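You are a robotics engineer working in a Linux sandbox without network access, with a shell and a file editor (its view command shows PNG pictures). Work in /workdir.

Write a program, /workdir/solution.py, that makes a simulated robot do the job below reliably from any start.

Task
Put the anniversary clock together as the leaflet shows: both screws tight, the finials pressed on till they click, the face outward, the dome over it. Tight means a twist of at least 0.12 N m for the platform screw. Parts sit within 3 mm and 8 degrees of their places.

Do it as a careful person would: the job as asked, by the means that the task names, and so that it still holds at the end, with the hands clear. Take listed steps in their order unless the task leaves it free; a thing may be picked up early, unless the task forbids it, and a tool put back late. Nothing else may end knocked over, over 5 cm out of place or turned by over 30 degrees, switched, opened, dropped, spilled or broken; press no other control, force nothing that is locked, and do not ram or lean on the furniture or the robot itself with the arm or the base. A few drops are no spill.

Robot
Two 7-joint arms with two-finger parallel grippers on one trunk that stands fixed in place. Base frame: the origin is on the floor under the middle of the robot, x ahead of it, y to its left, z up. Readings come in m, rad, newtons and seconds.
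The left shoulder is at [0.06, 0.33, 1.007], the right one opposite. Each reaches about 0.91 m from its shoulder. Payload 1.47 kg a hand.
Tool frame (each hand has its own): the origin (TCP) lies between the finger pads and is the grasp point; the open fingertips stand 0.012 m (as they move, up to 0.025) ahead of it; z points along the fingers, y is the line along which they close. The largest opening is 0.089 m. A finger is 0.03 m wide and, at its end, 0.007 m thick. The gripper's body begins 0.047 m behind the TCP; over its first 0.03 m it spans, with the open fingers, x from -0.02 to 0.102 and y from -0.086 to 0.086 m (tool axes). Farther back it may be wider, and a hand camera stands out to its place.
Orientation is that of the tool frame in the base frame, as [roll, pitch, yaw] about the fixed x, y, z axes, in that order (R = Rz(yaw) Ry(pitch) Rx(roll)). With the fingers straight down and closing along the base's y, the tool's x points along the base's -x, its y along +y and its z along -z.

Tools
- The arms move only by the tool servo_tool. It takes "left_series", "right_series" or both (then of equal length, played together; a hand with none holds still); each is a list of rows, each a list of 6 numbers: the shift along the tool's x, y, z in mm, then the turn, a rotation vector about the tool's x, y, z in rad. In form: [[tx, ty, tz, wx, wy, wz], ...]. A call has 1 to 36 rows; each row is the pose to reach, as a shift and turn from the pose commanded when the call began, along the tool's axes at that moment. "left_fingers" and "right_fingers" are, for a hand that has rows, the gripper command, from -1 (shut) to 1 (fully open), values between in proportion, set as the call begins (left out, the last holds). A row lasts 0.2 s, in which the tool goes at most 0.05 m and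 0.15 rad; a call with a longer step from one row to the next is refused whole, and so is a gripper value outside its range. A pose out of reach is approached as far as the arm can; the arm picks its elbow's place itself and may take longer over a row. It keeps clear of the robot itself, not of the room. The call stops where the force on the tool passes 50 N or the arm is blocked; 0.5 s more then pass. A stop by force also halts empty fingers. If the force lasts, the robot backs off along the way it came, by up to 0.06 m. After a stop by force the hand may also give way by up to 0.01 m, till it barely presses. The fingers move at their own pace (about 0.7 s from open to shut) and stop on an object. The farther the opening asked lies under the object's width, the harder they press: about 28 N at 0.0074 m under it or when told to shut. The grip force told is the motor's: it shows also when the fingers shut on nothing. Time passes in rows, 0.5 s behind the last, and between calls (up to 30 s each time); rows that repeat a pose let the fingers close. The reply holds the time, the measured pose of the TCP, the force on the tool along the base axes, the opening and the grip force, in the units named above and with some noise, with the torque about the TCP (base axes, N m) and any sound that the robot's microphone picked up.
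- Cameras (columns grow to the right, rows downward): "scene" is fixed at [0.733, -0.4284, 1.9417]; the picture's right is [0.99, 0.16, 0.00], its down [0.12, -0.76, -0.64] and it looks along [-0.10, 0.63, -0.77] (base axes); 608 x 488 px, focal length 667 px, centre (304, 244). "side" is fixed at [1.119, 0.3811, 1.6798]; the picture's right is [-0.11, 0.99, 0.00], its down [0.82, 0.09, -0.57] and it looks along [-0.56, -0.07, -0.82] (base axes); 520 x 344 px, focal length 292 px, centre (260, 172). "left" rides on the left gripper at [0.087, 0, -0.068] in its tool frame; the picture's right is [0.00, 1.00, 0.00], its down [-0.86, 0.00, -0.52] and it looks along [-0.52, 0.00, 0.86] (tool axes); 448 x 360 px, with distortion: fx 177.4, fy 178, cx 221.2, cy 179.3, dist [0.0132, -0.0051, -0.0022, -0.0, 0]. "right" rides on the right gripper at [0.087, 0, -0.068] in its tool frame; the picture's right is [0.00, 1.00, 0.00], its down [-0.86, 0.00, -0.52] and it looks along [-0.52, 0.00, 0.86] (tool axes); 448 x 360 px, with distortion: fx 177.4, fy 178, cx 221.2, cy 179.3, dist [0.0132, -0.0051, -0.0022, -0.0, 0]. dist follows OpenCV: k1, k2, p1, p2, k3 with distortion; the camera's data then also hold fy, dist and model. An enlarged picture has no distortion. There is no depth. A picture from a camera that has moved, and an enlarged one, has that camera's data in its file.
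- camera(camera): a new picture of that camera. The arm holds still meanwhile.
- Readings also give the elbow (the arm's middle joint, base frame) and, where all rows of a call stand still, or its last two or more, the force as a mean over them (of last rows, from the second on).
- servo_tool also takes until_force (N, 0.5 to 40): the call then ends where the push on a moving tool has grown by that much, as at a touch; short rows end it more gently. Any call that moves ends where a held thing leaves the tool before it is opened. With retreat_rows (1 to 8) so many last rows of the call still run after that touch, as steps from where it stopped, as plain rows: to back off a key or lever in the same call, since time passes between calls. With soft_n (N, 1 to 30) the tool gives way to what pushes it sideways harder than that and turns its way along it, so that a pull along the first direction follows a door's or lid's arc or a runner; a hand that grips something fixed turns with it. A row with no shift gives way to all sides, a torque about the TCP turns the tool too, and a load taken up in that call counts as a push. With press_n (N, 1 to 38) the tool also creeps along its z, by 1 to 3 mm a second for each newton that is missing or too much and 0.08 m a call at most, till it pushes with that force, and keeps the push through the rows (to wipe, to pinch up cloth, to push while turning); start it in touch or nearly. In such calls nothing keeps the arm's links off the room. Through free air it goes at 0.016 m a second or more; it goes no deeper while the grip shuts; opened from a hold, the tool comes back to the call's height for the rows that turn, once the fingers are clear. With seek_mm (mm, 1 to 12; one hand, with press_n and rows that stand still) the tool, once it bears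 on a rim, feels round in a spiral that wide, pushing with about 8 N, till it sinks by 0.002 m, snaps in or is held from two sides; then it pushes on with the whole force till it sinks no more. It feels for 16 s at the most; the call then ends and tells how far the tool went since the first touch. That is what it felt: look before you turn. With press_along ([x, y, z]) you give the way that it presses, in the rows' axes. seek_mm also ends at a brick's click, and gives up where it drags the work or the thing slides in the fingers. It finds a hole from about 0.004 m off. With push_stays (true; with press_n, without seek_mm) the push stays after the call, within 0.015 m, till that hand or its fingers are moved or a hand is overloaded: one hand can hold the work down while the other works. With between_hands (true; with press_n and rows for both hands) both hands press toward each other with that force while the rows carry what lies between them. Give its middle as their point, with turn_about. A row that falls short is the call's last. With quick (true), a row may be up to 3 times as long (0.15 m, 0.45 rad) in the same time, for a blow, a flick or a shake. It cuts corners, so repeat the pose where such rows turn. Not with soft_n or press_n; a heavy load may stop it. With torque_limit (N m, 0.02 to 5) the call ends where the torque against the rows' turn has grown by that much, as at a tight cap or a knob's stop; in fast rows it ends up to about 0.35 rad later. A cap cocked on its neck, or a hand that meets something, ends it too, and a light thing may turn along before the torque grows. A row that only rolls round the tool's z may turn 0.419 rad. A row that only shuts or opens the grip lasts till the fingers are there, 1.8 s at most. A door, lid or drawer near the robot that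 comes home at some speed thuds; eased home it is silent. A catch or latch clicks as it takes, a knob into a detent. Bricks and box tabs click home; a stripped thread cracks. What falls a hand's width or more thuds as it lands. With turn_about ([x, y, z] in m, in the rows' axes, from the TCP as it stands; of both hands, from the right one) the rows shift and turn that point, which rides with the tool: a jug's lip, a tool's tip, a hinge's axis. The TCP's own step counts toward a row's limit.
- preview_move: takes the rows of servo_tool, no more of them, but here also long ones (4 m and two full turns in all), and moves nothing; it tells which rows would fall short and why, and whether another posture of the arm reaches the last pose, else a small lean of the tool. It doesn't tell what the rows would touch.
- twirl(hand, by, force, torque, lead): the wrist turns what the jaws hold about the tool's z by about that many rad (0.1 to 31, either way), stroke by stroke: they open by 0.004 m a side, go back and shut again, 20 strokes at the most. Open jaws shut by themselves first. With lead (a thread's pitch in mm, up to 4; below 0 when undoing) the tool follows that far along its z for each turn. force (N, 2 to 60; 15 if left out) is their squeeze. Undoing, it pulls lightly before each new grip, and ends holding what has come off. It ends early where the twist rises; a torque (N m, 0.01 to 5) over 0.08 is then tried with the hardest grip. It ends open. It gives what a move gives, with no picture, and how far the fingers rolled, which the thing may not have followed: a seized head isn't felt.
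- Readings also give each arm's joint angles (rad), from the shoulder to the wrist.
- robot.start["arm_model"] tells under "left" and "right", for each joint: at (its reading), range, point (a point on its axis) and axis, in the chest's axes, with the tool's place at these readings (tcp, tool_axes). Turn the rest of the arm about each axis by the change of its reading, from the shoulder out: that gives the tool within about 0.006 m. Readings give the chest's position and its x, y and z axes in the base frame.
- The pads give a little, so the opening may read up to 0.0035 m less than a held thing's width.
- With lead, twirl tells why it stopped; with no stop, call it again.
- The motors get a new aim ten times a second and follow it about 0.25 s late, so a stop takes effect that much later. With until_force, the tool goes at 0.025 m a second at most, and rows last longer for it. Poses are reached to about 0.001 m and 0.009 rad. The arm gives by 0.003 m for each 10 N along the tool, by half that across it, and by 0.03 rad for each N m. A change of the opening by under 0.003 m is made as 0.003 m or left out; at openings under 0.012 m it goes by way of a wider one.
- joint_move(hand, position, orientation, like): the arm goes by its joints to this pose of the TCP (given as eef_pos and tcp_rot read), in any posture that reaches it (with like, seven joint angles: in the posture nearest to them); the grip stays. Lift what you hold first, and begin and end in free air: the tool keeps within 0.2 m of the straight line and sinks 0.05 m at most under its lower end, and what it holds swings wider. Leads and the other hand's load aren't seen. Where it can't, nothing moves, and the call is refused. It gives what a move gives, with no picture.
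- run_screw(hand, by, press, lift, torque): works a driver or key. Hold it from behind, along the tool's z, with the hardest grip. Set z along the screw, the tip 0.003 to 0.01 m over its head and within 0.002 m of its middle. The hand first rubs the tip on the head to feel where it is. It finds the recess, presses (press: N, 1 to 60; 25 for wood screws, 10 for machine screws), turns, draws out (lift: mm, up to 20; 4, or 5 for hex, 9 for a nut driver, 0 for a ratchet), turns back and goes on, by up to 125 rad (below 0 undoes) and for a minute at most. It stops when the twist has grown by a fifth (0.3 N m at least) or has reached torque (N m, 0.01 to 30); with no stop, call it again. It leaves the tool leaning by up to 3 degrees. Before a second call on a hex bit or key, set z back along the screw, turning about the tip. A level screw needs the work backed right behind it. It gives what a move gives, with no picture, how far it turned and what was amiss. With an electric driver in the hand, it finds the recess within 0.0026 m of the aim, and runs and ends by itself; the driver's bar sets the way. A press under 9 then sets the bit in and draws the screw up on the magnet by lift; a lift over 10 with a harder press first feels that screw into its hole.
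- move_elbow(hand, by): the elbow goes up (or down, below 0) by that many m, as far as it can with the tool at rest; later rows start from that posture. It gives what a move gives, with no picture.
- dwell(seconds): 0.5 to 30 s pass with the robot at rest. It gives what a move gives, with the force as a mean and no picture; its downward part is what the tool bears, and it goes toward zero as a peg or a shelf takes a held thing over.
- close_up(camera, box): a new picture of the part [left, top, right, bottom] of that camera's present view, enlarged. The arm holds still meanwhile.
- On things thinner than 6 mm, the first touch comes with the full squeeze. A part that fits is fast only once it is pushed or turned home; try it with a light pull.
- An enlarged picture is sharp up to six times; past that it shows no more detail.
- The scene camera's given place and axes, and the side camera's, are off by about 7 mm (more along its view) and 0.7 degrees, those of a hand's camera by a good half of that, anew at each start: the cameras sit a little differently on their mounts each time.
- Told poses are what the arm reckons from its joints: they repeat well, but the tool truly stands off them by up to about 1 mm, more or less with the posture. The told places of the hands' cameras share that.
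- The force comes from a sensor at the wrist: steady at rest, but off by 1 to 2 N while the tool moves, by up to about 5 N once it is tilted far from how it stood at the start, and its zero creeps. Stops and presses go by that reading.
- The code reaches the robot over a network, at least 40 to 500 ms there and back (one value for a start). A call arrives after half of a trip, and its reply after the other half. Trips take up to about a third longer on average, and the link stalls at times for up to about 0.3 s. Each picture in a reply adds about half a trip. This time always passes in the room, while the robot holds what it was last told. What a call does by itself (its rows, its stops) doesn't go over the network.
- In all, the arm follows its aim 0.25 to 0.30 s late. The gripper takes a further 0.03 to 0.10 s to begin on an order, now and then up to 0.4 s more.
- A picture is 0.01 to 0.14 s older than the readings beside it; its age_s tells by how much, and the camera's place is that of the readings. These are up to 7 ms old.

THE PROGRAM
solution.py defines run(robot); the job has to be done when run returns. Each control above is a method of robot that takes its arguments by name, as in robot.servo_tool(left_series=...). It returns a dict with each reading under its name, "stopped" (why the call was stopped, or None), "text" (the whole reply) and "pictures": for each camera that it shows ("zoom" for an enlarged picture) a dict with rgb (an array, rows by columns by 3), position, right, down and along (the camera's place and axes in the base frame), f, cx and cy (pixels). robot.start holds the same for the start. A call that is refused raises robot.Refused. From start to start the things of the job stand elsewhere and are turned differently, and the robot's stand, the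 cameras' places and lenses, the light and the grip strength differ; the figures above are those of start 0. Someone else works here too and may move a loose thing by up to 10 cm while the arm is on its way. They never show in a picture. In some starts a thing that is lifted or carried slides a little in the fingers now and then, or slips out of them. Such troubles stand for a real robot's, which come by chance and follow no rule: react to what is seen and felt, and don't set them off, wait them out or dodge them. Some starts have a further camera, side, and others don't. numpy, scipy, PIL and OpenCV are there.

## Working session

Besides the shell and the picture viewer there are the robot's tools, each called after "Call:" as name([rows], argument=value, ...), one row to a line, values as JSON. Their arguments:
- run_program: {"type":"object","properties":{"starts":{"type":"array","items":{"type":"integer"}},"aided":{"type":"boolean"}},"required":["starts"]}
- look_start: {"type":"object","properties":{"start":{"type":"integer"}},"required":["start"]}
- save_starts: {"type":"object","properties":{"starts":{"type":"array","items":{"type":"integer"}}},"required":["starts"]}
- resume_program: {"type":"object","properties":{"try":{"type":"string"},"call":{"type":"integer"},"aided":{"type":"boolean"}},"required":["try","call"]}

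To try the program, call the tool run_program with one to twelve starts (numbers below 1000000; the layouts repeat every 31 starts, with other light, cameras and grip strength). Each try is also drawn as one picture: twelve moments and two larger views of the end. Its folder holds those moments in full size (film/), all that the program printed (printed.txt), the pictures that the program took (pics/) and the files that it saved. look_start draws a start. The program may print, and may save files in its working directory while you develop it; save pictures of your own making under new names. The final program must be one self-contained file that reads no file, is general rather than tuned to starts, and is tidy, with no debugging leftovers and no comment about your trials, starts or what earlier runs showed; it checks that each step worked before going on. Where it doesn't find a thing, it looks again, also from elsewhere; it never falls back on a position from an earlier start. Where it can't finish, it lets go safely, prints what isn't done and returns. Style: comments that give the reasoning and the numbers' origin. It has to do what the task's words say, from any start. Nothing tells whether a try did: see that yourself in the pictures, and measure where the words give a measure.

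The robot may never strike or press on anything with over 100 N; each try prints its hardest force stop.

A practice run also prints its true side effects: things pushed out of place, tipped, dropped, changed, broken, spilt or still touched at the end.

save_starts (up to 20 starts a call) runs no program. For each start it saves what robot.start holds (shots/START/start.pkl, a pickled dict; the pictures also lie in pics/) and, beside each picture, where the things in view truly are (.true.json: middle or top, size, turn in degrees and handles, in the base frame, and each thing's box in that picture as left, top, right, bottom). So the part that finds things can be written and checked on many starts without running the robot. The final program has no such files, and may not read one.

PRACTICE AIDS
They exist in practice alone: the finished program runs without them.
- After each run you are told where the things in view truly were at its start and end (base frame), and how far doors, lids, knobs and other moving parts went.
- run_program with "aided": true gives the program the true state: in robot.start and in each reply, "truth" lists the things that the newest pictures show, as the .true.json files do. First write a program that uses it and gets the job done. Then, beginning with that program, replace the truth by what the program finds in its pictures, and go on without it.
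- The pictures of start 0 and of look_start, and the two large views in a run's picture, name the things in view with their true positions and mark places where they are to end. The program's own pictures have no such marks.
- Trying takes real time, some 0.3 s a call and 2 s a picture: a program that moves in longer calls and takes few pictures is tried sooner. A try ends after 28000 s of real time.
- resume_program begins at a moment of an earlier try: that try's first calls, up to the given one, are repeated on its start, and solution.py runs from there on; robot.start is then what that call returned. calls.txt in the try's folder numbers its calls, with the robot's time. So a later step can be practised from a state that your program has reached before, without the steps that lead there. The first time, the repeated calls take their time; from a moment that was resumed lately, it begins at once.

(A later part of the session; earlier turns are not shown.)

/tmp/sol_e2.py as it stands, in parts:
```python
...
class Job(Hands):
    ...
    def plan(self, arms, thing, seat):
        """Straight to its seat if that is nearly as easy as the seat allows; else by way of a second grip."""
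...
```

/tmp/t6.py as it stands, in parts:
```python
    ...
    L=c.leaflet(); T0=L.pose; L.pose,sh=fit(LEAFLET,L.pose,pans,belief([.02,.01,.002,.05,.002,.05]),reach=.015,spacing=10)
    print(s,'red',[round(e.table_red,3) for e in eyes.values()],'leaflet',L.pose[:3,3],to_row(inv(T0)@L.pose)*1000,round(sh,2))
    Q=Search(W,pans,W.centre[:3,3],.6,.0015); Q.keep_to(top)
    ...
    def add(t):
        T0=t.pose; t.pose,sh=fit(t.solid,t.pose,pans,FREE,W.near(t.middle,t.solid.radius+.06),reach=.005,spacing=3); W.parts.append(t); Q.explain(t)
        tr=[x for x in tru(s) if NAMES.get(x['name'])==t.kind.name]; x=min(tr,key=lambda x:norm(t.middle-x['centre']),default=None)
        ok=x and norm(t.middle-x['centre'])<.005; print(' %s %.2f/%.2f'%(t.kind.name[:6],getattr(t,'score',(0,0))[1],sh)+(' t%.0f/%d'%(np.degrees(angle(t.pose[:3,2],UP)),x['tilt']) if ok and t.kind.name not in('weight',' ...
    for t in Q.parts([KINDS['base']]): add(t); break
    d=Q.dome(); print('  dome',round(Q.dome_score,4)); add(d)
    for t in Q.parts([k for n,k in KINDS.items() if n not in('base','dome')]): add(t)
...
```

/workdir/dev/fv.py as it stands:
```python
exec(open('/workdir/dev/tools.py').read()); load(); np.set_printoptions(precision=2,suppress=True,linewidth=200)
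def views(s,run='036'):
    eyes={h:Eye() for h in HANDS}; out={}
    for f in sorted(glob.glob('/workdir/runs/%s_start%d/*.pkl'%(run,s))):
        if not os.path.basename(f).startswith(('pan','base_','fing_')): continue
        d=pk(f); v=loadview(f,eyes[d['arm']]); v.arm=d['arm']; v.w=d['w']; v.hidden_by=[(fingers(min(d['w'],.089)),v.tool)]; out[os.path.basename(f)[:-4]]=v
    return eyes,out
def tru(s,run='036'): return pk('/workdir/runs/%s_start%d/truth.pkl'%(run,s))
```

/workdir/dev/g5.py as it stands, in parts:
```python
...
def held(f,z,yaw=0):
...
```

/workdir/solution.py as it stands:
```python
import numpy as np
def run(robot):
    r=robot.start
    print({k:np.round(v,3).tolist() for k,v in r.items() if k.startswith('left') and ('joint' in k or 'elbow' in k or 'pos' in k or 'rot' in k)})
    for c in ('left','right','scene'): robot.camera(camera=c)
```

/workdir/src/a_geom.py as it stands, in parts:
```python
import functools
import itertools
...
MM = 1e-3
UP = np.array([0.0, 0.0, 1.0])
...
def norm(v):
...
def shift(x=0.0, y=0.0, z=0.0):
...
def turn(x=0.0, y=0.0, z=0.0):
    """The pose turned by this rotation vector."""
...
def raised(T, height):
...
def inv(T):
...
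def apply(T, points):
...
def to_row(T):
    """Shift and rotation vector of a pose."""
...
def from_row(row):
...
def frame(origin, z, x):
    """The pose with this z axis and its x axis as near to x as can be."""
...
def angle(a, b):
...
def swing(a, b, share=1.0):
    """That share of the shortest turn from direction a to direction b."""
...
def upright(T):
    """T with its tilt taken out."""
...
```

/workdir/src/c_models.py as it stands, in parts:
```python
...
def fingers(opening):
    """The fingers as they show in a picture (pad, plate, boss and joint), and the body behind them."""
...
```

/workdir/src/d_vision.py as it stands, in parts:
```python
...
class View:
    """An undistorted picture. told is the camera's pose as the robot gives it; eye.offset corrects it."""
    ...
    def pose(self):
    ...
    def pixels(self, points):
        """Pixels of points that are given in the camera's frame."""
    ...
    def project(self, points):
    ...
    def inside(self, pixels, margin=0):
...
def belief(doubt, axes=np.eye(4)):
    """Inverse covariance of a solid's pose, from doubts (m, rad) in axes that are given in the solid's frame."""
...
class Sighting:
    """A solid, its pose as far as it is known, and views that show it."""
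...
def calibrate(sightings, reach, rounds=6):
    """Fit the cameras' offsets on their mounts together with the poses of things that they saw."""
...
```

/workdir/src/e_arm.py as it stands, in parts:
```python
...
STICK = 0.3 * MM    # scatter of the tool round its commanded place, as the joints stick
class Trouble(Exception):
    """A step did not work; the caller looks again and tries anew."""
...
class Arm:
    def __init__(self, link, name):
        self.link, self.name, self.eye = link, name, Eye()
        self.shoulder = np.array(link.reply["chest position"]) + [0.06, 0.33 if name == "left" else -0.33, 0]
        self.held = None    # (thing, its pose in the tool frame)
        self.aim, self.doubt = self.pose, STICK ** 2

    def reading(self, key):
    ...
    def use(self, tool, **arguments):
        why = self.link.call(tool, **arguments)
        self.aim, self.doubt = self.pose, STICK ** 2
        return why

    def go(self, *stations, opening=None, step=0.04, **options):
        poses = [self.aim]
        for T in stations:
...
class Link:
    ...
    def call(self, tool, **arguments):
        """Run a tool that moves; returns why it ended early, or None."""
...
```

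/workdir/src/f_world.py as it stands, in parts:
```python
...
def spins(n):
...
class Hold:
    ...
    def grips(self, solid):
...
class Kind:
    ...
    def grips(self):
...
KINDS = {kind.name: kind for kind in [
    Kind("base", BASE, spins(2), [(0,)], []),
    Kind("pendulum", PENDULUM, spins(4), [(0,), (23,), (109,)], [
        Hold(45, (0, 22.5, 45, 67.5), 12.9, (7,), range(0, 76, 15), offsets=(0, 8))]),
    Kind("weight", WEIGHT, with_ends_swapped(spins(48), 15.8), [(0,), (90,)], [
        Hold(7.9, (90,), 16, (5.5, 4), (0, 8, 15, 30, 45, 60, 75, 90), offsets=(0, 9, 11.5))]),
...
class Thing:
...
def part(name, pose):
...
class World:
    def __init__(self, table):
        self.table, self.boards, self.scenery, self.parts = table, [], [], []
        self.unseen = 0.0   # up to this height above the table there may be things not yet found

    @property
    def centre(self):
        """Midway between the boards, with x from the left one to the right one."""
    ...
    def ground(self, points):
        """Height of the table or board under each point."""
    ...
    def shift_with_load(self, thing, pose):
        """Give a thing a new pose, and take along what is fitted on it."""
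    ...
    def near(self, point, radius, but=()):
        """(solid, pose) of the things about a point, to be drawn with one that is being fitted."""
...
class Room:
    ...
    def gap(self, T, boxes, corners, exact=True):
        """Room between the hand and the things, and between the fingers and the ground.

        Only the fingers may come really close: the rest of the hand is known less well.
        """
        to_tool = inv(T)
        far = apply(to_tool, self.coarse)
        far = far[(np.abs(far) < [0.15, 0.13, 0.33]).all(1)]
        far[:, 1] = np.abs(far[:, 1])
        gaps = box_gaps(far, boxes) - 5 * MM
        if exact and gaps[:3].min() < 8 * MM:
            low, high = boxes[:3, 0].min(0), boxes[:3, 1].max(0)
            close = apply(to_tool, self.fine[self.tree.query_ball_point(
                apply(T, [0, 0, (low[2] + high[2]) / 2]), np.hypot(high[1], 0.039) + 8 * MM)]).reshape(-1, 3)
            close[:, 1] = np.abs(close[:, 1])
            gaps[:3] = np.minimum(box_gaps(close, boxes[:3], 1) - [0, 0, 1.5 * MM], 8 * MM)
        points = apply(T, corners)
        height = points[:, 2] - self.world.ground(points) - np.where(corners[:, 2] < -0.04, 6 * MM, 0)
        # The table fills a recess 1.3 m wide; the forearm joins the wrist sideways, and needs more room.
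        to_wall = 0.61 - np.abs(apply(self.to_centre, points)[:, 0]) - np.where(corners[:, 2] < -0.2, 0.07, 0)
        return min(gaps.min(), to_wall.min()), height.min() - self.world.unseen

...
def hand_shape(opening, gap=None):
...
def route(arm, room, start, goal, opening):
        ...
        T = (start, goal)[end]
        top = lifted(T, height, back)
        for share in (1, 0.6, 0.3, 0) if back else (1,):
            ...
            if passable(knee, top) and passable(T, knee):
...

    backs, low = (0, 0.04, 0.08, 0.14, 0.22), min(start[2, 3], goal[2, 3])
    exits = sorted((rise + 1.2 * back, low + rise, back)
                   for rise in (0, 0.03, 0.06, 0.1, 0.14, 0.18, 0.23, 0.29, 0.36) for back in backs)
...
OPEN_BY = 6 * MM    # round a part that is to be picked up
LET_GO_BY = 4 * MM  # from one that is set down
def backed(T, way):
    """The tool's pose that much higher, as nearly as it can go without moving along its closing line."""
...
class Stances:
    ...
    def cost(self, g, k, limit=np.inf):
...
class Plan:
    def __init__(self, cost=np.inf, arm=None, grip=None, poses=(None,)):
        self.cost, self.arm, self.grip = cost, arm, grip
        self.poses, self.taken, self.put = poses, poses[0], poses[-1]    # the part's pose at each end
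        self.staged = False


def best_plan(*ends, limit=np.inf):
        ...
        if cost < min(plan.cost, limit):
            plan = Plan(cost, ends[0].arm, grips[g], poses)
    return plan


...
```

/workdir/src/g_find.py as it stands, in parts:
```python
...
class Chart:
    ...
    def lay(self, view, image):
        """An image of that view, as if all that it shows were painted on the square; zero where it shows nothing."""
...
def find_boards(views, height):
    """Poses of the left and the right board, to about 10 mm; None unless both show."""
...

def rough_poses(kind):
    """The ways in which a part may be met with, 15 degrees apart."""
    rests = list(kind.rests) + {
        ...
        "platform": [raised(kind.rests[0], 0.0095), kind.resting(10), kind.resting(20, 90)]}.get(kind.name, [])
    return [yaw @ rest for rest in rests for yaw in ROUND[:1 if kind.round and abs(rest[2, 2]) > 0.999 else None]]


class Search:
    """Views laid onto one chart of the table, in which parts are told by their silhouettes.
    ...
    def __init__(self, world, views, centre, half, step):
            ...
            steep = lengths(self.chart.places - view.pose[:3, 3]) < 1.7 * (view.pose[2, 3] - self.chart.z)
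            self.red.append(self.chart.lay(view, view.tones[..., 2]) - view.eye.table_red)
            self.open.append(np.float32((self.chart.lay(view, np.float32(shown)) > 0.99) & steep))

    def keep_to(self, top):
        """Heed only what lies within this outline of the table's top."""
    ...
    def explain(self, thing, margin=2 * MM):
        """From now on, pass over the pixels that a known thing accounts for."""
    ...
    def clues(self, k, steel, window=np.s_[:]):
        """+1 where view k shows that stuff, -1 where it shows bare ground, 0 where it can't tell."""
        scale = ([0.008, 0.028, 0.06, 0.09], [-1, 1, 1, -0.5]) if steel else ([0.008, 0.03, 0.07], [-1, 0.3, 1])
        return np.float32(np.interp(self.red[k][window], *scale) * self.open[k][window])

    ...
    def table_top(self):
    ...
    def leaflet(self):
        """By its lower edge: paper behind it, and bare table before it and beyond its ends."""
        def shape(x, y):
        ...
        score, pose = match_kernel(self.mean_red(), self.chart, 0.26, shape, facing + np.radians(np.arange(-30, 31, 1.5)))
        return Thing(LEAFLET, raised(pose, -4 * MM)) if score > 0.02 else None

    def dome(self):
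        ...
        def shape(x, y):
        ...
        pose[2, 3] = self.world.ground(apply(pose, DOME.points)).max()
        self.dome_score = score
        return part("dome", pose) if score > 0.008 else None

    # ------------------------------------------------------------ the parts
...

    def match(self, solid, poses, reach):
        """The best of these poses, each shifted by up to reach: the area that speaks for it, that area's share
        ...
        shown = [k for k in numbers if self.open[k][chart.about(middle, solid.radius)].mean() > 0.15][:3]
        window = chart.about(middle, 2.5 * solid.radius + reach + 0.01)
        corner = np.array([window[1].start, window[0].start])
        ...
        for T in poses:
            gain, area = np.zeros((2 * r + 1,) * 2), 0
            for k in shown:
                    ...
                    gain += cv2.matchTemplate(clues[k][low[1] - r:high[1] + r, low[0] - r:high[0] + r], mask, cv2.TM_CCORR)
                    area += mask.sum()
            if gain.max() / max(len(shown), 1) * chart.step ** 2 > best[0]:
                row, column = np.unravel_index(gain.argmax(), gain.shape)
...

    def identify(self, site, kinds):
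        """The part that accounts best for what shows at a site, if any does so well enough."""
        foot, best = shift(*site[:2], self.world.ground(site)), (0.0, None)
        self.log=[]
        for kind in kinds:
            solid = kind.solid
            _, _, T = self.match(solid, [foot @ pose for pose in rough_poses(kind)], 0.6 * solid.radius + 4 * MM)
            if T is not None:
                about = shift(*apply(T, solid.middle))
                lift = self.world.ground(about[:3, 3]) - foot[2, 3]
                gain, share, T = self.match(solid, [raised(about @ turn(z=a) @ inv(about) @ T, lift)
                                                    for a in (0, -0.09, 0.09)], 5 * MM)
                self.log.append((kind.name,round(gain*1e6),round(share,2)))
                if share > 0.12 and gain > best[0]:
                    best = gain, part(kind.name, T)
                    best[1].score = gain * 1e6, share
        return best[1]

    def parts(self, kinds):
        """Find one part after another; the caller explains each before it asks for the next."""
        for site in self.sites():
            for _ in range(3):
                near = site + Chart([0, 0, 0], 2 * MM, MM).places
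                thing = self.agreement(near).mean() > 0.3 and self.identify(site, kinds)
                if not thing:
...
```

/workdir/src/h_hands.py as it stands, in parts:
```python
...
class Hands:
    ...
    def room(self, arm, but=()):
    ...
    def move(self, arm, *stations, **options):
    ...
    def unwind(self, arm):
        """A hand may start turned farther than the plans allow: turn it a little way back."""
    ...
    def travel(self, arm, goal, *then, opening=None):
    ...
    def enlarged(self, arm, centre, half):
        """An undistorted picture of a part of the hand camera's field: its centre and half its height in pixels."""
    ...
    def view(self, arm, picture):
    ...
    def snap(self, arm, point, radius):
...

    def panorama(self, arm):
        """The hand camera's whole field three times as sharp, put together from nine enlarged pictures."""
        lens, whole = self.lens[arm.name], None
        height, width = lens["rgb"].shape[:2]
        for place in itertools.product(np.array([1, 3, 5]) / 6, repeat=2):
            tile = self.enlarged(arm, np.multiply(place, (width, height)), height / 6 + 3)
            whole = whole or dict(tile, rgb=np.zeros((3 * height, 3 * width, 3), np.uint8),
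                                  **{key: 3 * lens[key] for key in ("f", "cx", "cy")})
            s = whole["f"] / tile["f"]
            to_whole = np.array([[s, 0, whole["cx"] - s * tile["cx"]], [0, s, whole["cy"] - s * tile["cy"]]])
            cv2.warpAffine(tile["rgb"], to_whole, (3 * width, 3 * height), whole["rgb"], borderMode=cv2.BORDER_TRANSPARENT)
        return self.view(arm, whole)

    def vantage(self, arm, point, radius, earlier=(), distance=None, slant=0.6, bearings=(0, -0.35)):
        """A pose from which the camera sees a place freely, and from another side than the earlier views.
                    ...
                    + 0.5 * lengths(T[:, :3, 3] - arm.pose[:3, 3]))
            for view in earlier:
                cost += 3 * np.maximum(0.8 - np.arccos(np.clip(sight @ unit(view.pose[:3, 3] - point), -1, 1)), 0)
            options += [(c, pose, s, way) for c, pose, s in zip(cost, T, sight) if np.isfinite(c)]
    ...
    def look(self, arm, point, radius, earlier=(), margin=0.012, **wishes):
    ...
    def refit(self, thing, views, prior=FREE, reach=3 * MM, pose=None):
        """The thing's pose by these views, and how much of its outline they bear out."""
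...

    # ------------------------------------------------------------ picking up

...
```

View /tmp/a.png

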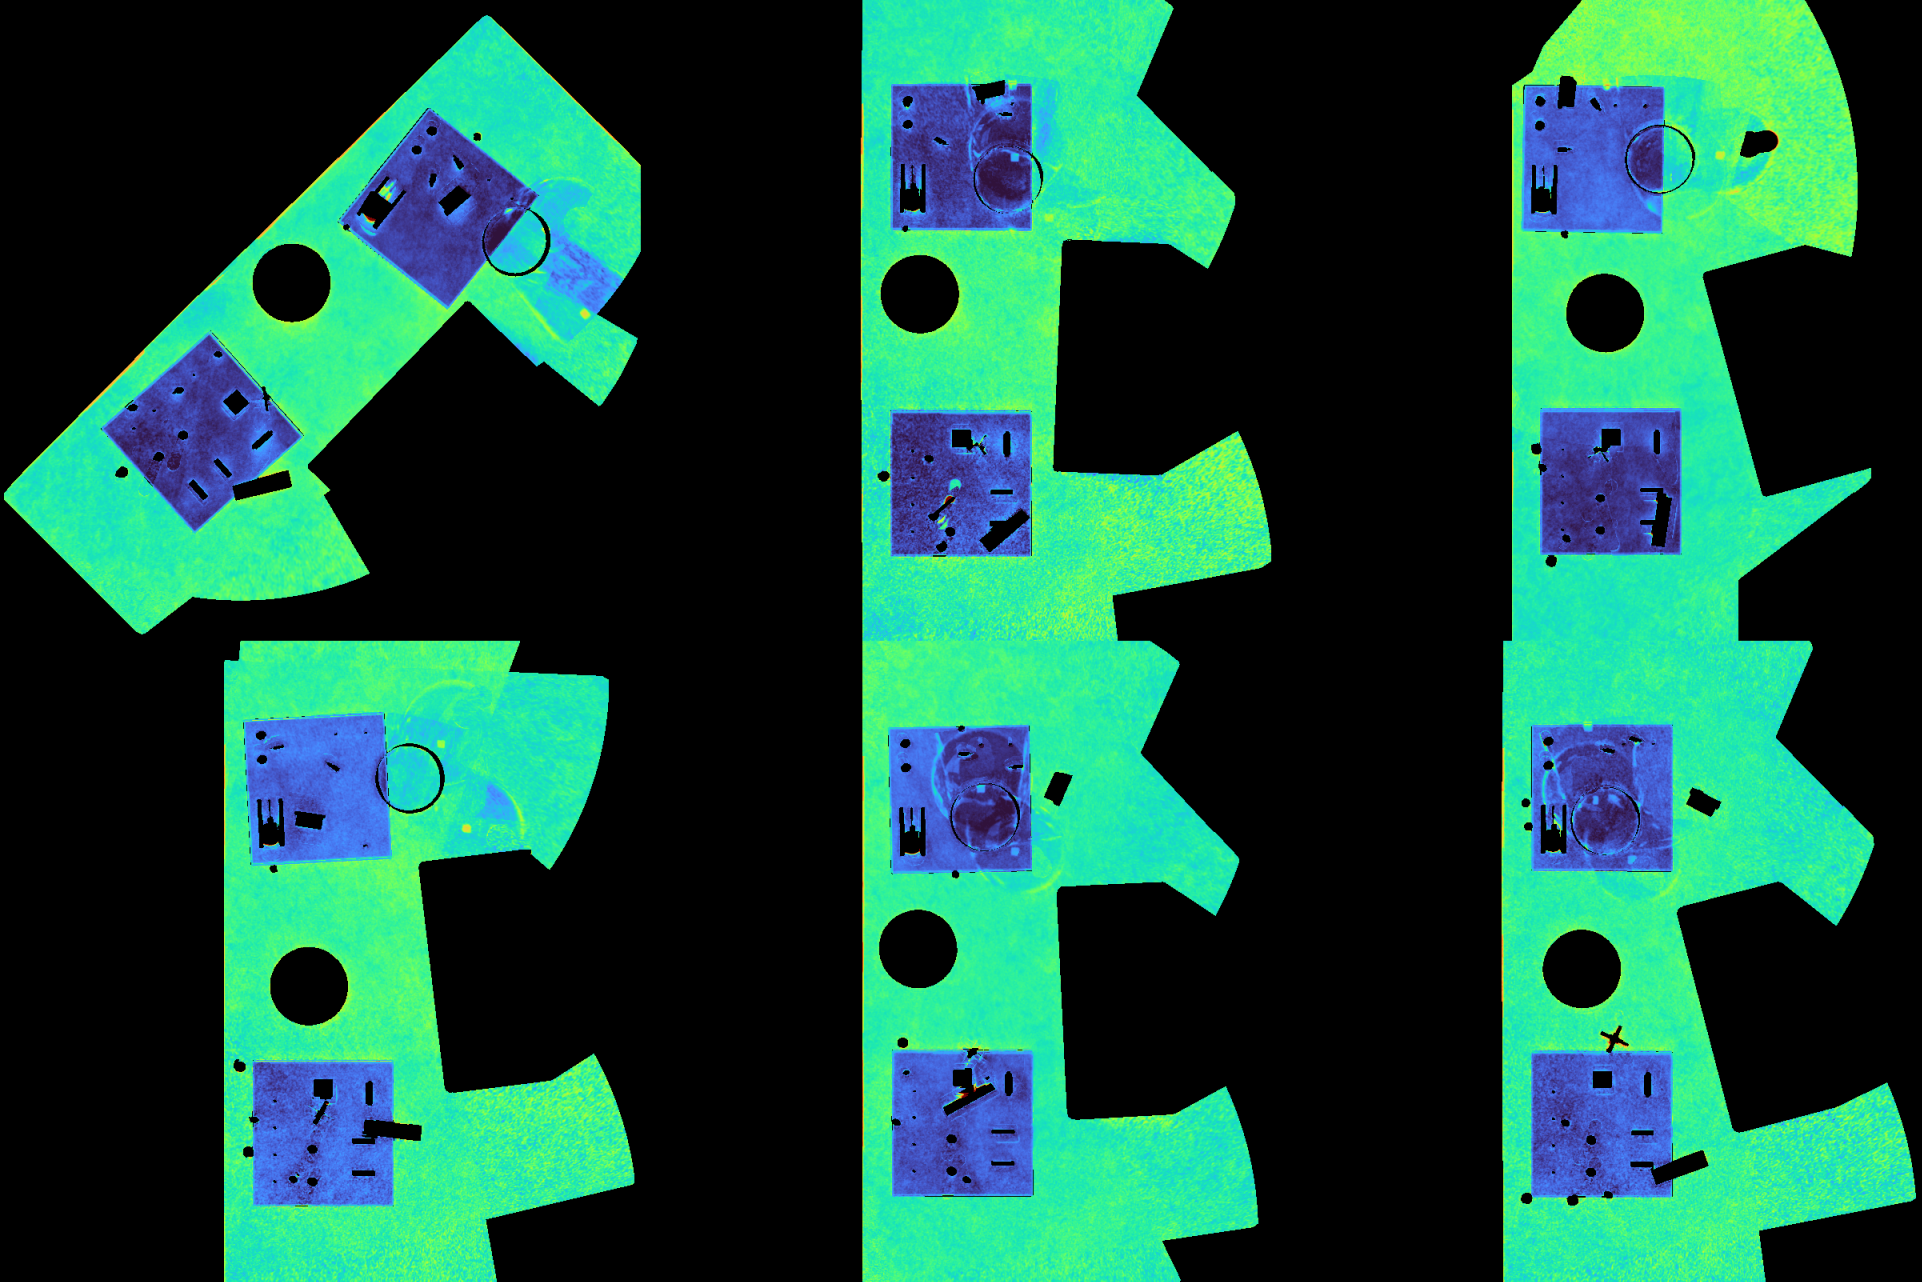

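```bash
cd /workdir && python - <<'E'
p='src/g_find.py'; s=open(p).read()
s=s.replace('''            self.red.append(self.chart.lay(view, view.tones[..., 2]) - view.eye.table_red)
''','''            red = self.chart.lay(view, view.tones[..., 2]) - view.eye.table_red
            # The table's own tint drifts by up to 0.02 with the angle of view.
            cells = cv2.resize(red, None, fx=step / 0.009, fy=step / 0.009, interpolation=cv2.INTER_AREA)
            self.red.append(red - cv2.resize(np.clip(ndimage.percentile_filter(cells, 30, 9), -0.003, 0.02), red.shape))
''')
s=s.replace("else ([0.008, 0.03, 0.07], [-1, 0.3, 1])","else ([0.008, 0.03, 0.07], [-1, 0.7, 1])")
a=s.index('    def identify'); b=s.index('    def parts')
s=s[:a]+'''    def identify(self, site, kinds):
        """The part that accounts best for what shows at a site, if its edges bear it out."""
        foot, rivals = shift(*site[:2], self.world.ground(site)), []
        for kind in kinds:
            solid = kind.solid
            _, T = self.match(solid, [foot @ pose for pose in rough_poses(kind)], 0.6 * solid.radius + 4 * MM)
            if T is not None:
                about = shift(*apply(T, solid.middle))
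                lift = self.world.ground(about[:3, 3]) - foot[2, 3]
                rivals.append((*self.match(solid, [raised(about @ turn(z=a) @ inv(about) @ T, lift)
                                                   for a in (0, -0.09, 0.09)], 5 * MM), kind))
        best = 0.0, None
        for gain, T, kind in sorted(rivals, key=lambda rival: -rival[0]):
            if gain > max(best[0], 15 * MM ** 2):
                middle, small = apply(T, kind.solid.middle), kind.solid.radius < 0.02
                prior = belief([0.004] * 3 + [0.03 if small else 0.3] * 2 + [0.3], inv(T) @ shift(*middle))
                T, share = fit(kind.solid, T, self.views_of(middle, kind.solid.radius), prior,
                               self.world.near(middle, kind.solid.radius + 0.06), 5 * MM, spacing=3)
                if share > 0.4 and gain * share ** 2 > best[0]:
                    best = gain * share ** 2, part(kind.name, T)
                    best[1].score = gain * 1e6, share
        return best[1]

'''+s[b:]
a=s.index('    def match(self'); b=s.index('        window = chart.about')
s=s[:a]+'''    def views_of(self, point, radius):
        """The nearest three views in which something round a point is still open to question."""
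        window = self.chart.about(point, radius)
        views = [view for view, weights in zip(self.views, self.open) if weights[window].mean() > 0.15]
        return sorted(views, key=lambda view: norm(view.pose[:3, 3] - point))[:3]

    def match(self, solid, poses, reach):
        """The best of these poses, each shifted by up to reach: by what area the views favour it, and the pose."""
        chart, r, best = self.chart, int(reach / self.chart.step), (0.0, None)
        middle = apply(poses[0], solid.middle)
        shown = [self.views.index(view) for view in self.views_of(middle, solid.radius)]
'''+s[b:]
s=s.replace("gain, area = np.zeros((2 * r + 1,) * 2), 0","gain = np.zeros((2 * r + 1,) * 2)")
s=s.replace("                    area += mask.sum()\n","")
a=s.index('            if gain.max() / max(len'); b=s.index('    def identify')
s=s[:a]+'''            gain *= chart.step ** 2 / max(len(shown), 1)
            if gain.max() > best[0]:
                row, column = np.unravel_index(gain.argmax(), gain.shape)
                best = gain.max(), shift((column - r) * chart.step, (row - r) * chart.step) @ T
        return best

'''+s[b:]
open(p,'w').write(s)
s=open('/tmp/t6.py').read()
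s=s.replace("T0=t.pose; t.pose,sh=fit(t.solid,t.pose,pans,FREE,W.near(t.middle,t.solid.radius+.06),reach=.005,spacing=3); W.parts","t.pose=t.pose if t.kind.name!='dome' else fit(t.solid,t.pose,pans,FREE,reach=.008)[0]; W.parts")
s=s.replace("' %s %.2f/%.2f'%(t.kind.name[:6],getattr(t,'score',(0,0))[1],sh)","' %s %.0f/%.2f'%(t.kind.name[:6],*getattr(t,'score',(0,0)))")
s=s.replace("print(s,'red',[round(e.table_red,3) for e in eyes.values()],'leaflet',L.pose[:3,3],to_row(inv(T0)@L.pose)*1000,round(sh,2))","print(s,end=':')").replace("print('  dome',round(Q.dome_score,4)); ","")
open('/tmp/t6.py','w').write(s)
E
python /tmp/t6.py 0 2 3 4 7 10 14
```

```text
0: base 13876/0.88; dome 0/0.00; moveme 2761/0.86; platfo 2919/0.84; screwd 1345/0.67; weight 356/1.00; pendul 885/0.66; finial 373/0.99; weight 311/1.00; pillar 969/0.94; finial 348/0.91; pillar 575/0.95; weight 261/1.00; weight 229/1.00; screw 71/0.58; screw 87/0.62; face 455/0.83;  n 17 time 19
2: base 11379/0.79; dome 0/0.00; moveme 2913/0.86; screwd 1658/0.68 <[0.624, -0.127, 0.762]>; platfo 2459/0.93; pendul 970/0.56; finial 222/0.88; finial 385/0.98; pillar 776/0.87; weight 286/0.74; weight 293/0.93; pillar 383/0.72; weight 282/0.97; weight 287/0.73; screw 98/0.54; screw 73/0.62; face 316/0.85;  n 17 time 18
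3: base 16438/0.80; dome 0/0.00; moveme 1999/0.88; screwd 1428/0.71; platfo 1899/0.90; pendul 795/0.80; weight 314/0.75; pillar 770/0.83; weight 268/1.00; pillar 580/0.76; weight 125/1.00; finial 354/1.00; finial 299/0.95; weight 258/1.00; screw 78/0.60; screw 27/0.57; face 243/0.85;  n 17 time 19
4: base 16518/0.85; dome 0/0.00; moveme 1850/0.85; screwd 1547/0.75; platfo 2147/0.87; pendul 884/0.75; weight 303/0.75; weight 286/0.92; pillar 740/0.93; finial 242/0.92; finial 296/0.99; pillar 753/0.93; weight 178/1.00; weight 250/0.80; screw 61/0.61; screw 77/0.59; face 353/0.69;  n 17 time 20
7: base 14716/0.84; dome 0/0.00; moveme 2175/0.72; screwd 1555/0.62 <[0.582, -0.191, 0.762]>; platfo 2487/0.89; pendul 898/0.78; weight 264/0.81; weight 301/0.80; finial 388/0.92; pillar 799/0.88; pillar 488/0.79; finial 345/0.96; weight 239/0.75; weight 254/0.98; screw 73/0.60; screw 65/0.59; face 258/0.65;  n 17 time 18
10: base 16309/0.80; dome 0/0.00; moveme 2613/0.81; screwd 1563/0.67 <[0.586, -0.154, 0.761]>; platfo 3061/0.91; pendul 893/0.49; weight 292/0.84; finial 290/0.90; pillar 686/0.92; weight 267/0.98; pillar 608/0.86; weight 271/0.99; weight 260/0.97; finial 250/0.91; screw 58/0.52; screw 76/0.60; face 365/0.84;  n 17 time 19
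14: base 16275/0.81; dome 0/0.00; moveme 2656/0.84; platfo 1969/0.92; screwd 1471/0.61; pendul 950/0.55; weight 271/0.69; weight 311/0.73; pillar 737/0.87; pillar 512/0.88; weight 277/1.00; finial 265/0.90; weight 268/1.00; finial 268/0.87; screw 110/0.67; screw 107/0.74; face 209/0.56 t5/0;  n 17 time 18
```

```bash
cd /workdir
cp /tmp/t6.py dev/t6.py; grep -n "^def run" runs/033_start1/solution.py; tail -32 runs/033_start1/solution.py | cut -c1-260 | grep -v STATE; grep -v loads runs/033_start1/printed.txt | cut -c1-170 | head -50
```

```text
1624:def run(robot):
1643:def run(robot):
def run(robot):
    j,s=begin(Dev,robot)
    d=[p for p in j.world.parts if p.kind.name=='screwdriver'][0]; Q=j.seats[8:10]
    arm=j.arms[0]; views=j.examine(arm,d); plan=j.driver_plan(arm,d,Q); j.pick(plan,d,views)
    for q,(seat,start) in enumerate(zip(Q,plan.poses[1:])):
        spin=inv(raised(j.goal(seat),.006))@start
        tool=lambda h: raised(j.goal(seat)@spin@inv(arm.held[1]),h+SCREW.high[2])
        j.travel(arm,tool(.03),tool(.012)); j.in_hand(arm,plan.grip); j.aim_at(arm,seat,SCREW)
        for _ in range(2):
            v=j.snap(arm,apply(arm.pose,arm.held[1][:3,3]),.015); pads=inv(arm.held[1])@shift(*apply(arm.held[1],plan.grip.point))
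            T,sh=fit(BLADE,v.tool@arm.held[1],[v],belief([1e-4,1e-4,1e-4,.005,.04,1e-3],pads),reach=2*MM); print('blade',to_row(arm.held[1])*1000,to_row(inv(v.tool)@T)*1000,sh)
            arm.held=d,inv(v.tool)@T
        j.line_up(arm,tool(.003)); j.save('hover')
        def st(n):
            v=j.snap(arm,apply(j.goal(seat),[0,0,.010]),.011); cv2.imwrite('q%d%s.png'%(q,n),overlay(v,[(BLADE,v.tool@arm.held[1])]))
            t=j.robot.truth; t=t['things'] if isinstance(t,dict) else t
            y=[x['yaw'] for x in t if x['name']=='platform screw' and norm(np.array(x['centre'])-j.goal(seat)[:3,3])<.02]
            L=j.load_on_tip(arm,1)-zero; R=(arm.pose@arm.held[1])[:3,:3]
            print(n,(apply(arm.pose,arm.held[1][:3,3])-apply(j.goal(seat),[0,0,.0084]))@R*1000,L[:3]@arm.held[1][:3,:3],'tz %.2f'%(L[3:]@arm.held[1][:3,2]),y,[(x['tilt']) for x in t if 'driver' in x['name']])
        j.note=lambda *a:None
        zero=j.load_on_tip(arm,3)
        st('a'); arm.go(tool(-.006),step=.001,until_force=4); st('b')
        down=[float(v) for v in -arm.pose[2,:3]]; tip=[float(v) for v in arm.held[1][:3,3]]
        for k in range(15):
            arm.use('servo_tool',**{arm.name+'_series':[[0,0,0]+[v*a*(k>0) for v in down] for a in (.04,.08,.12)]},press_n=9,press_along=down,turn_about=tip,push_stays=True); st('s%02d'%k)
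            if (j.load_on_tip(arm,1)-zero)[3:]@arm.held[1][:3,2]>.25: break
        j.move(arm,raised(arm.aim,.006),raised(arm.aim,.016),step=.004)

import pickle,base64

KEEP=1
#148 t=457 examine screwdriver [ 589.1 -159.6  760.1] tilt 82.1 0.7379
#150 t=462 last look screwdriver [ 588.9 -160.   760.9] tilt 82.6 0.674 0.7346
#153 t=467 grip screwdriver 0.0346 0.036 [ 0.31  0.03 -0.1  -0.05  3.09 -1.37]
#156 t=474 in hand screwdriver [594.4 -12.8 898.4] tilt 1.4 0.4843 [ 0.03  0.06  0.47  1.56 20.77 -5.94]
#157 t=474 aim board [592.5 -12.4 835.6] tilt 0.0 0.8039 [-0.77 -0.    0.  ]
blade [ -75.61    0.5    34.54    6.2  1710.64   -3.14] [ -75.89    0.6    32.6     5.54 1684.97   -4.51] 0.5675675675675675
blade [ -75.89    0.6    32.6     5.54 1684.97   -4.51] [ -75.89    0.65   32.58    5.26 1684.63   -5.18] 0.5675675675675675
#160 t=476 line up [0.14 0.19 0.05]
a [-0.06 -0.02  3.19] [0.02 0.06 0.07] tz 0.01 [69.0] [83]
b [-0.99 -0.36 -2.05] [-0.79 -0.24  1.66] tz -0.03 [69.0] [83]
s00 [-0.71 -0.4  -1.96] [-0.51 -1.49  8.26] tz -0.00 [69.0] [84]
s01 [-0.99 -0.63 -2.09] [ 0.75 -0.83  7.78] tz 0.06 [69.0] [83]
s02 [-0.73 -0.23 -2.28] [ 0.77 -1.11  7.88] tz 0.05 [69.0] [83]
s03 [-0.76 -0.33 -2.39] [ 2.06 -1.63  9.3 ] tz 0.01 [69.0] [84]
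s04 [-0.91 -0.6  -2.17] [ 2.25 -1.35 10.41] tz -0.05 [69.0] [84]
s05 [-1.07 -0.35 -2.19] [ 2.07 -0.49 10.  ] tz 0.02 [69.0] [83]
s06 [-0.93 -0.53 -2.44] [ 2.4  -0.39  9.7 ] tz -0.05 [69.0] [83]
s07 [-0.97 -0.51 -2.34] [ 2.57 -1.    9.7 ] tz -0.02 [69.0] [83]
s08 [-0.89 -0.63 -2.64] [ 1.04 -0.5   8.48] tz -0.07 [70.0] [83]
s09 [-1.22 -0.34 -3.4 ] [ 1.67 -0.    8.39] tz 0.08 [70.0] [83]
s10 [-0.88 -0.7  -3.37] [0.79 0.   8.38] tz 0.11 [67.0] [83]
s11 [-0.86 -0.79 -3.64] [ 0.93  1.   10.08] tz 0.13 [60.0] [83]
s12 [-1.16 -0.85 -3.35] [ 0.55  0.95 10.58] tz 0.24 [54.0] [84]
s13 [-1.2  -0.68 -3.45] [1.13 0.88 8.79] tz 0.27 [47.0] [83]
Traceback (most recent call last):
  File "solution.py", line 1650, in run
    j.travel(arm,tool(.03),tool(.012)); j.in_hand(arm,plan.grip); j.aim_at(arm,seat,SCREW)
                                                                  ~~~~~~~~^^^^^^^^^^^^^^^^
  File "solution.py", line 1391, in aim_at
    raise Trouble("the screw's place is not where it was")
<run_path>.Trouble: the screw's place is not where it was
```

```bash
cd /workdir && python - <<'E'
def sub(p,*pairs):
    s=open(p).read()
    for a,b in pairs:
        assert a in s,(p,a)
        s=s.replace(a,b)
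    open(p,'w').write(s)
sub('src/f_world.py',
("        self.unseen = 0.0   # up to this height above the table there may be things not yet found\n",
 "        self.top = None     # outline of the table's top\n        self.unseen = 0.0   # up to this height (base frame) there may be things not yet found\n"),
("height.min() - self.world.unseen","height.min()"),
("    backs, low = (0, 0.04, 0.08, 0.14, 0.22), min(start[2, 3], goal[2, 3])\n",
 "    backs, low = (0, 0.04, 0.08, 0.14, 0.22), max(min(start[2, 3], goal[2, 3]), room.world.unseen + 0.03)\n"))
sub('src/g_find.py',
("        self.dome_score = score\n",""),
("                    best[1].score = gain * 1e6, share\n",""),
("if share > 0.4 and","if share > 0.35 and"),
("        foot, rivals","        foot, rivals"),
('''        return Thing(LEAFLET, raised(pose, -4 * MM)) if score > 0.02 else None
''','''        prior = belief([0.02, 0.01, 0.002, 0.03, 0.002, 0.05])
        return score > 0.02 and Thing(LEAFLET, fit(LEAFLET, raised(pose, -4 * MM), self.views, prior, (), 0.015, spacing=10)[0])
'''),
('''        return part("dome", pose) if score > 0.008 else None
''','''        pose, share = fit(DOME, pose, self.views_of(pose[:3, 3], 0.06), reach=0.01, rounds=6)
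        return score > 0.008 and share > 0.3 and part("dome", pose)
'''))
sub('src/e_arm.py',
('''        why = self.link.call(tool, **arguments)
        self.aim, self.doubt = self.pose, STICK ** 2
''','''        why = self.link.call(tool, **arguments)
        self.aim, self.doubt = self.pose, STICK ** 2
        if self.held and "left the tool" in (why or ""):
            thing, self.held = self.held[0], None
            raise Trouble(f"the {thing.kind.name} slipped out of the {self.name} hand")
'''))
s=open('src/h_hands.py').read()
a=s.index('    def panorama'); b=s.index('    def vantage')
s=s[:a]+'''    def panorama(self, arm):
        """The hand camera's field above the fingers, three times as sharp, from six enlarged pictures."""
        lens, whole = self.lens[arm.name], None
        height, width = lens["rgb"].shape[:2]
        for place in itertools.product((1 / 6, 3 / 6, 5 / 6), (1 / 6, 3 / 6)):
            tile = self.enlarged(arm, np.multiply(place, (width, height)), height / 6 + 3)
            whole = whole or dict(tile, rgb=np.zeros((2 * height, 3 * width, 3), np.uint8),
                                  **{key: 3 * lens[key] for key in ("f", "cx", "cy")})
            s = whole["f"] / tile["f"]
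            to_whole = np.array([[s, 0, whole["cx"] - s * tile["cx"]], [0, s, whole["cy"] - s * tile["cy"]]])
            cv2.warpAffine(tile["rgb"], to_whole, (3 * width, 2 * height), whole["rgb"], borderMode=cv2.BORDER_TRANSPARENT)
        return self.view(arm, whole)

'''+s[b:]
s=s.replace('''            for view in earlier:
                cost +=''','''            cost[(T[:, 2, :3] @ hand_shape(FULL_OPENING)[1].T).min(1) + T[:, 2, 3] < self.world.unseen] = np.inf
            for view in earlier:
                cost +=''')
a=s.index('    # ------------------------------------------------------------ picking up'); 
s=s[:a]+'''    # ------------------------------------------------------------ picking up and putting down

    def pick(self, plan, thing, views):
        arm, grip = plan.arm, plan.grip
        spin = inv(thing.pose) @ plan.taken
        self.travel(arm, backed(plan.taken @ grip.pose, 0.04),
                    backed(plan.taken @ grip.pose, 0.022), opening=grip.width + plan.spare + 0.01)
        # A last look, for someone may have moved it meanwhile.
        view = self.snap(arm, thing.middle, thing.solid.radius + 0.008)
        pose, share = self.refit(thing, views + [view], self.resting_belief(thing.pose))
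        _, there = self.refit(thing, [view], belief([3e-4] * 3 + [0.02] * 3), MM, pose)
        self.note("last look", thing, pose, [view], share, there)
        if there < 0.3:
            raise Trouble(f"the {thing.kind.name} is no longer where it was")
        thing.pose = pose
        goal = pose @ spin @ grip.pose
        self.move(arm, backed(goal, 0.02), backed(goal, 0.012), opening=grip.width + plan.spare, step=0.008)
        self.move(arm, goal, step=3 * MM, until_force=6)
        arm.grip(max(grip.width - 0.008, 0))
        self.note("grip", thing.kind.name, grip.width, arm.opening, to_row(inv(goal) @ arm.pose) * 1000)
        if abs(arm.opening - grip.width) > 2 * MM:
            raise Trouble(f"the fingers closed to {arm.opening / MM:.1f} mm on the {thing.kind.name}")
        # The pads centre the part and square it up; only its place and lean in their plane stay as they were.
        at_point = inv(grip.pose) @ shift(*grip.point)
        at_point[:3, :3] = np.eye(3)
        error = to_row(inv(at_point) @ inv(arm.pose) @ pose @ spin @ grip.pose @ at_point) * [1, 0, 1, 0, 1, 0]
        arm.held, arm.plan = (thing, at_point @ from_row(error) @ inv(at_point) @ inv(grip.pose)), plan
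        self.move(arm, backed(arm.aim, 0.012), backed(arm.aim, 0.04), step=0.012)

    @staticmethod
    def resting_belief(pose):
        return FLAT if abs(pose[2, 2]) > 0.99999 else FREE

    def pads(self, arm):
        """The tool's axes at the pinched place, in the held part's frame."""
        pose = arm.held[1]
        return inv(pose) @ shift(*apply(pose, arm.plan.grip.point))

    def in_hand(self, arm):
        """Look at the held part, and allow for any slide in the fingers."""
        (thing, pose), pads = arm.held, self.pads(arm)
        if abs(arm.opening - arm.plan.grip.width) > 2.5 * MM:
            raise Trouble(f"the {thing.kind.name} has slipped")
        view = self.snap(arm, apply(arm.pose @ pose, thing.solid.middle), thing.solid.radius + 0.008)
        prior, reach = belief([6e-4, 2e-4, 15e-4, 0.008, 0.03, 0.008], pads), 1.5 * MM + 0.04 * thing.solid.radius
        best = 0.0, None
        # One view shows little of a slide along its line of sight, so a slide has to fit clearly better.
        for x, z, lean in ((0, 0, 0), (0, 3, 0), (0, -3, 0), (0, 6, 0), (3, 0, 0), (-3, 0, 0), (0, 0, 0.12), (0, 0, -0.12)):
            slid = view.tool @ pose @ pads @ shift(x * MM, 0, z * MM) @ turn(y=lean) @ inv(pads)
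            seen, share = self.refit(thing, [view], prior, reach, slid)
            best = max(best, (share - 0.08 * bool(x or z or lean), seen), key=lambda pair: pair[0])
            if best[0] > 0.8:
                break
        share, seen = best
        if share < 0.25:
            raise Trouble(f"the {thing.kind.name} does not sit in the fingers as it was taken")
        self.note("in hand", thing, seen, [view], share, to_row(inv(pads) @ inv(pose) @ inv(view.tool) @ seen @ pads) * 1000)
        arm.held = thing, inv(view.tool) @ seen

    def let_go(self, arm):
        (thing, pose), arm.held = arm.held, None
        thing.pose = arm.pose @ pose
        arm.grip(max(arm.plan.grip.width, arm.opening) + LET_GO_BY)
        self.move(arm, backed(arm.aim, 0.01), backed(arm.aim, 0.04), step=0.015)

    def set_down(self, arm, pose, look=True):
        def tool(height):
            return raised(pose @ inv(arm.held[1]), height)

        self.travel(arm, tool(0.03), tool(0.014))
        if look:
            self.in_hand(arm)
        self.move(arm, tool(0.012))
        why = arm.go(tool(-0.003), step=1.5 * MM, until_force=3)
        self.note("set down", bool(why), (arm.pose[:3, 3] - tool(0)[:3, 3]) * 1000)
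        self.let_go(arm)

    def free_hands(self):
        """After a trouble: put back what a hand still holds, and get the fingers up and away from the work."""
        for arm in self.arms:
            with contextlib.suppress(Trouble):
                if arm.held:
                    self.set_down(arm, arm.plan.taken, look=False)
            with contextlib.suppress(Trouble):
                if arm.held:    # no way back: let it down where it is
                    arm.go(raised(arm.aim, self.world.table - arm.aim[2, 3]), step=4 * MM, until_force=3)
                    self.let_go(arm)
            with contextlib.suppress(Trouble):
                if arm.aim[2, 3] < self.world.table + 0.22:
                    arm.held = None
                    arm.grip(arm.opening + OPEN_BY)
                    arm.go(backed(arm.aim, 0.04), step=0.01)

    def note(self, *what):
        pass


# ---------------------------------------------------------------- taking stock

DESK = 0.74     # a desk's usual height; only for the first search, after which it is measured
TALLEST = 0.27  # the leaflet


class Scout(Hands):
    def __init__(self, robot):
        super().__init__(robot)
        self.base, self.cradle, self.vantages, self.sightings = None, None, {}, []

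    def glance(self):
        """Find the boards roughly, with all cameras as they stand."""
        pictures = self.robot.start["pictures"]
        for _ in range(3):
            poses = find_boards([View(picture, Eye()) for picture in pictures.values()], DESK + BOARD_THICK)
            for arm in self.arms:
                self.unwind(arm)
            if poses:
                self.world = World(DESK)
                self.world.boards = [Thing(solid, T) for solid, T in zip((LEFT_BOARD, RIGHT_BOARD), poses)]
                return
            pictures = {name: self.robot.camera(camera=name)["pictures"][name] for name in pictures}
        raise Trouble("the two boards are nowhere to be seen")

    def nearer_arm(self, point):
        return min(self.arms, key=lambda arm: norm(arm.shoulder - point))

    def sight_fingers(self, arm, opening):
        """The fingers are the camera's best yardstick: they stand at a known place, right where the work is."""
        arm.grip(opening)
        view = self.snap(arm, apply(arm.pose, [0, 0, 0.008]), opening / 2 + 0.022)
        (solid, pose), view.hidden_by = view.hidden_by[0], []
        self.sightings.append(Sighting(solid, pose, belief([1e-5] * 6), [view]))

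    def overview(self, afresh):
        """Two panoramas of each third of the table; afresh, from other sides than the last ones."""
        views, thirds = [], [apply(self.world.centre, [along, 0.02, 0]) for along in (-0.28, 0, 0.28)]
        for k in sorted(range(3), key=lambda k: min(norm(thirds[k] - arm.pose[:3, 3]) for arm in self.arms)):
            arm, earlier = self.nearer_arm(thirds[k]), self.vantages.get(k, [])[-2:] if afresh else []
            for opening in (0.05, 0.02):
                vantage = self.vantage(arm, thirds[k], 0.02, earlier, distance=0.42, slant=0.4, bearings=(-0.25,))
                self.travel(arm, vantage, opening=FULL_OPENING)
                views.append(self.panorama(arm))
                earlier.append(views[-1])
                if k not in self.vantages:
                    self.sight_fingers(arm, opening)
            self.vantages[k] = earlier
        return views

    def measure_boards(self, views):
        world = self.world
        poses = find_boards(views, world.table + BOARD_THICK) or [board.pose for board in world.boards]
        prior = belief([0.02, 0.02, 1e-4 if self.base else 0.02, 1e-3, 1e-3, 0.1])
        if self.base:
            for board, pose in zip(world.boards, poses):
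                board.pose = fit(board.solid, pose, views, prior, reach=0.012, rounds=6)[0]
            return
        boards = [Sighting(board.solid, pose, prior, views) for board, pose in zip(world.boards, poses)]
        calibrate(boards, 0.014)
        self.sightings += boards
        calibrate(self.sightings, 0.006)
        # A board's dark side blends with its edge, which makes it seem a millimetre lower than it is.
        self.set_table(np.mean([board.pose[2, 3] for board in boards]) + MM - BOARD_THICK, boards)
        around = np.vstack([apply(board.pose, 1.15 * board.solid.cloud) for board in boards])
        for eye in {view.eye for view in views}:
            samples = [view.tones[..., 2][tuple(pixels[view.inside(pixels)].astype(int).T[::-1])]
                       for view in views if view.eye is eye for pixels in [view.project(around)]]
            eye.table_red = np.percentile(np.concatenate(samples), 40)

    def set_table(self, height, boards):
        self.world.table = height
        for board, seen in zip(self.world.boards, boards):
            board.pose = raised(seen.pose, height + BOARD_THICK - seen.pose[2, 3])

    def measure_base(self, base):
        """Three close views of the base settle the table's height and the rest of the camera's offset."""
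        arm, views = self.nearer_arm(base.middle), []
        for _ in range(3):
            views.append(self.look(arm, base.middle, 0.075, views))
        prior = belief([0.005, 0.005, 0.005, 1e-3, 1e-3, 0.1])
        pose, share = self.refit(base, views, prior, pose=upright(base.pose))
        if share < 0.4:
            raise Trouble("the base is not where it was")
        self.sightings.append(Sighting(BASE, pose, prior, views))
        calibrate(self.sightings, 2 * MM)
        base.pose = self.sightings[-1].pose
        self.set_table(base.pose[2, 3], self.sightings[-3:-1])
        self.base = base

    def survey(self, afresh=False):
        """Find anew where everything is; only what is already fitted on the base is kept."""
        world = self.world
        world.unseen = world.table + TALLEST + 0.01
        views = self.overview(afresh)
        self.measure_boards(views)
        coarse = Search(world, views, world.centre[:3, 3], 0.7, 4 * MM)
        world.top = coarse.table_top()
        coarse.keep_to(world.top)
        for board in world.boards:
            coarse.explain(board)
        world.scenery = list(filter(None, [coarse.leaflet()])) or world.scenery
        world.parts = [thing for thing in world.parts if thing.host]
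        search = Search(world, views, world.centre[:3, 3], 0.6, 1.5 * MM)
        search.keep_to(world.top)
        for thing in world.boards + world.scenery:
            search.explain(thing, 2 * MM if thing in world.boards else 8 * MM)

        base = next(search.parts([KINDS["base"]]), None)
        if self.base:
            if base:    # of its two like halves, the same one as before
                pose = min(upright(base.pose) @ spins(2), key=lambda T: angle(T[:3, 0], self.base.pose[:3, 0]))
                world.shift_with_load(self.base, raised(pose, world.table - pose[2, 3]))
            base = self.base
        elif not base:
            raise Trouble("the base is nowhere to be seen")
        world.parts.append(base)
        for thing in world.parts:
            search.explain(thing)
        dome = search.dome()
        small = [kind for name, kind in KINDS.items() if name not in ("base", "dome")]
        for thing in itertools.chain(filter(None, [dome]), search.parts(small)):
            world.parts.append(thing)
            search.explain(thing)
        self.note("survey", views)
        if not dome or not world.scenery:
            raise Trouble("the dome or the leaflet is nowhere to be seen")
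        world.unseen = 0.0
        if not self.base:
            self.measure_base(base)

    def loose(self, kind):
        return [thing for thing in self.world.parts if thing.kind is kind and not thing.host]

    def examine(self, arm, thing):
        """Settle a part's pose from two sides, trying the other ways of lying that look alike from afar."""
        kind, views = thing.kind, []
        for _ in range(2):
            views.append(self.look(arm, thing.middle, thing.solid.radius, views))
        middle = self.refit(thing, views, reach=4 * MM)[0] @ shift(*thing.solid.middle)
        rivals = [middle @ shift(*-thing.solid.middle), thing.pose]
        if kind.name in ("weight", "screw"):
            rivals += [shift(*middle[:3, 3] - apply(T, thing.solid.middle)) @ T for T in rough_poses(kind, 3)]
        elif kind.name in ("face", "movement"):
            rivals.append(middle @ turn(z=np.pi) @ shift(*-thing.solid.middle))
        pose, share = max((self.refit(thing, views, self.resting_belief(T), 1.5 * MM, T) for T in rivals),
                          key=lambda fitted: fitted[1])
        # A part that stands nearly upright stands quite upright, unless that fits clearly worse.
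        sign = np.sign(pose[2, 2])
        if abs(pose[2, 2]) > 0.99:
            about = shift(*apply(pose, thing.solid.middle))
            level_pose = about @ swing(sign * pose[:3, 2], UP) @ inv(about) @ pose
            level_pose, level_share = self.refit(thing, views, FLAT, MM, level_pose)
            if level_share > share - 0.04:
                pose, share = level_pose, level_share
        self.note("examine", thing, pose, views, share)
        if share < 0.4:
            raise Trouble(f"the {kind.name} is not where it was")
        thing.pose = pose
        return views


'''
open('src/h_hands.py','w').write(s)
sub('src/g_find.py',
('''def rough_poses(kind):
    """The ways in which a part may be met with, 15 degrees apart."""''','''def rough_poses(kind, steps=1):
    """The ways in which a part may be met with, so many times 15 degrees apart."""'''),
("ROUND[:1 if kind.round and abs(rest[2, 2]) > 0.999 else None]","ROUND[:1 if kind.round and abs(rest[2, 2]) > 0.999 else None:steps]"))
sub('src/a_geom.py',("import functools","import contextlib\nimport functools"))
sub('src/e_arm.py',("        self.held = None    # (thing, its pose in the tool frame)\n","        self.held = None    # (thing, its pose in the tool frame)\n        self.plan = None    # by which it was taken\n"))
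sub('src/f_world.py',
('''    def __init__(self, cost=np.inf, arm=None, grip=None, poses=(None,)):
        self.cost, self.arm, self.grip = cost, arm, grip
''','''    def __init__(self, cost=np.inf, arm=None, grip=None, poses=(None,), spare=OPEN_BY):
        self.cost, self.arm, self.grip, self.spare = cost, arm, grip, spare
'''),("plan = Plan(cost, ends[0].arm, grips[g], poses)","plan = Plan(cost, ends[0].arm, grips[g], poses, ends[0].spare)"))
E
```

```text
(no output)
```

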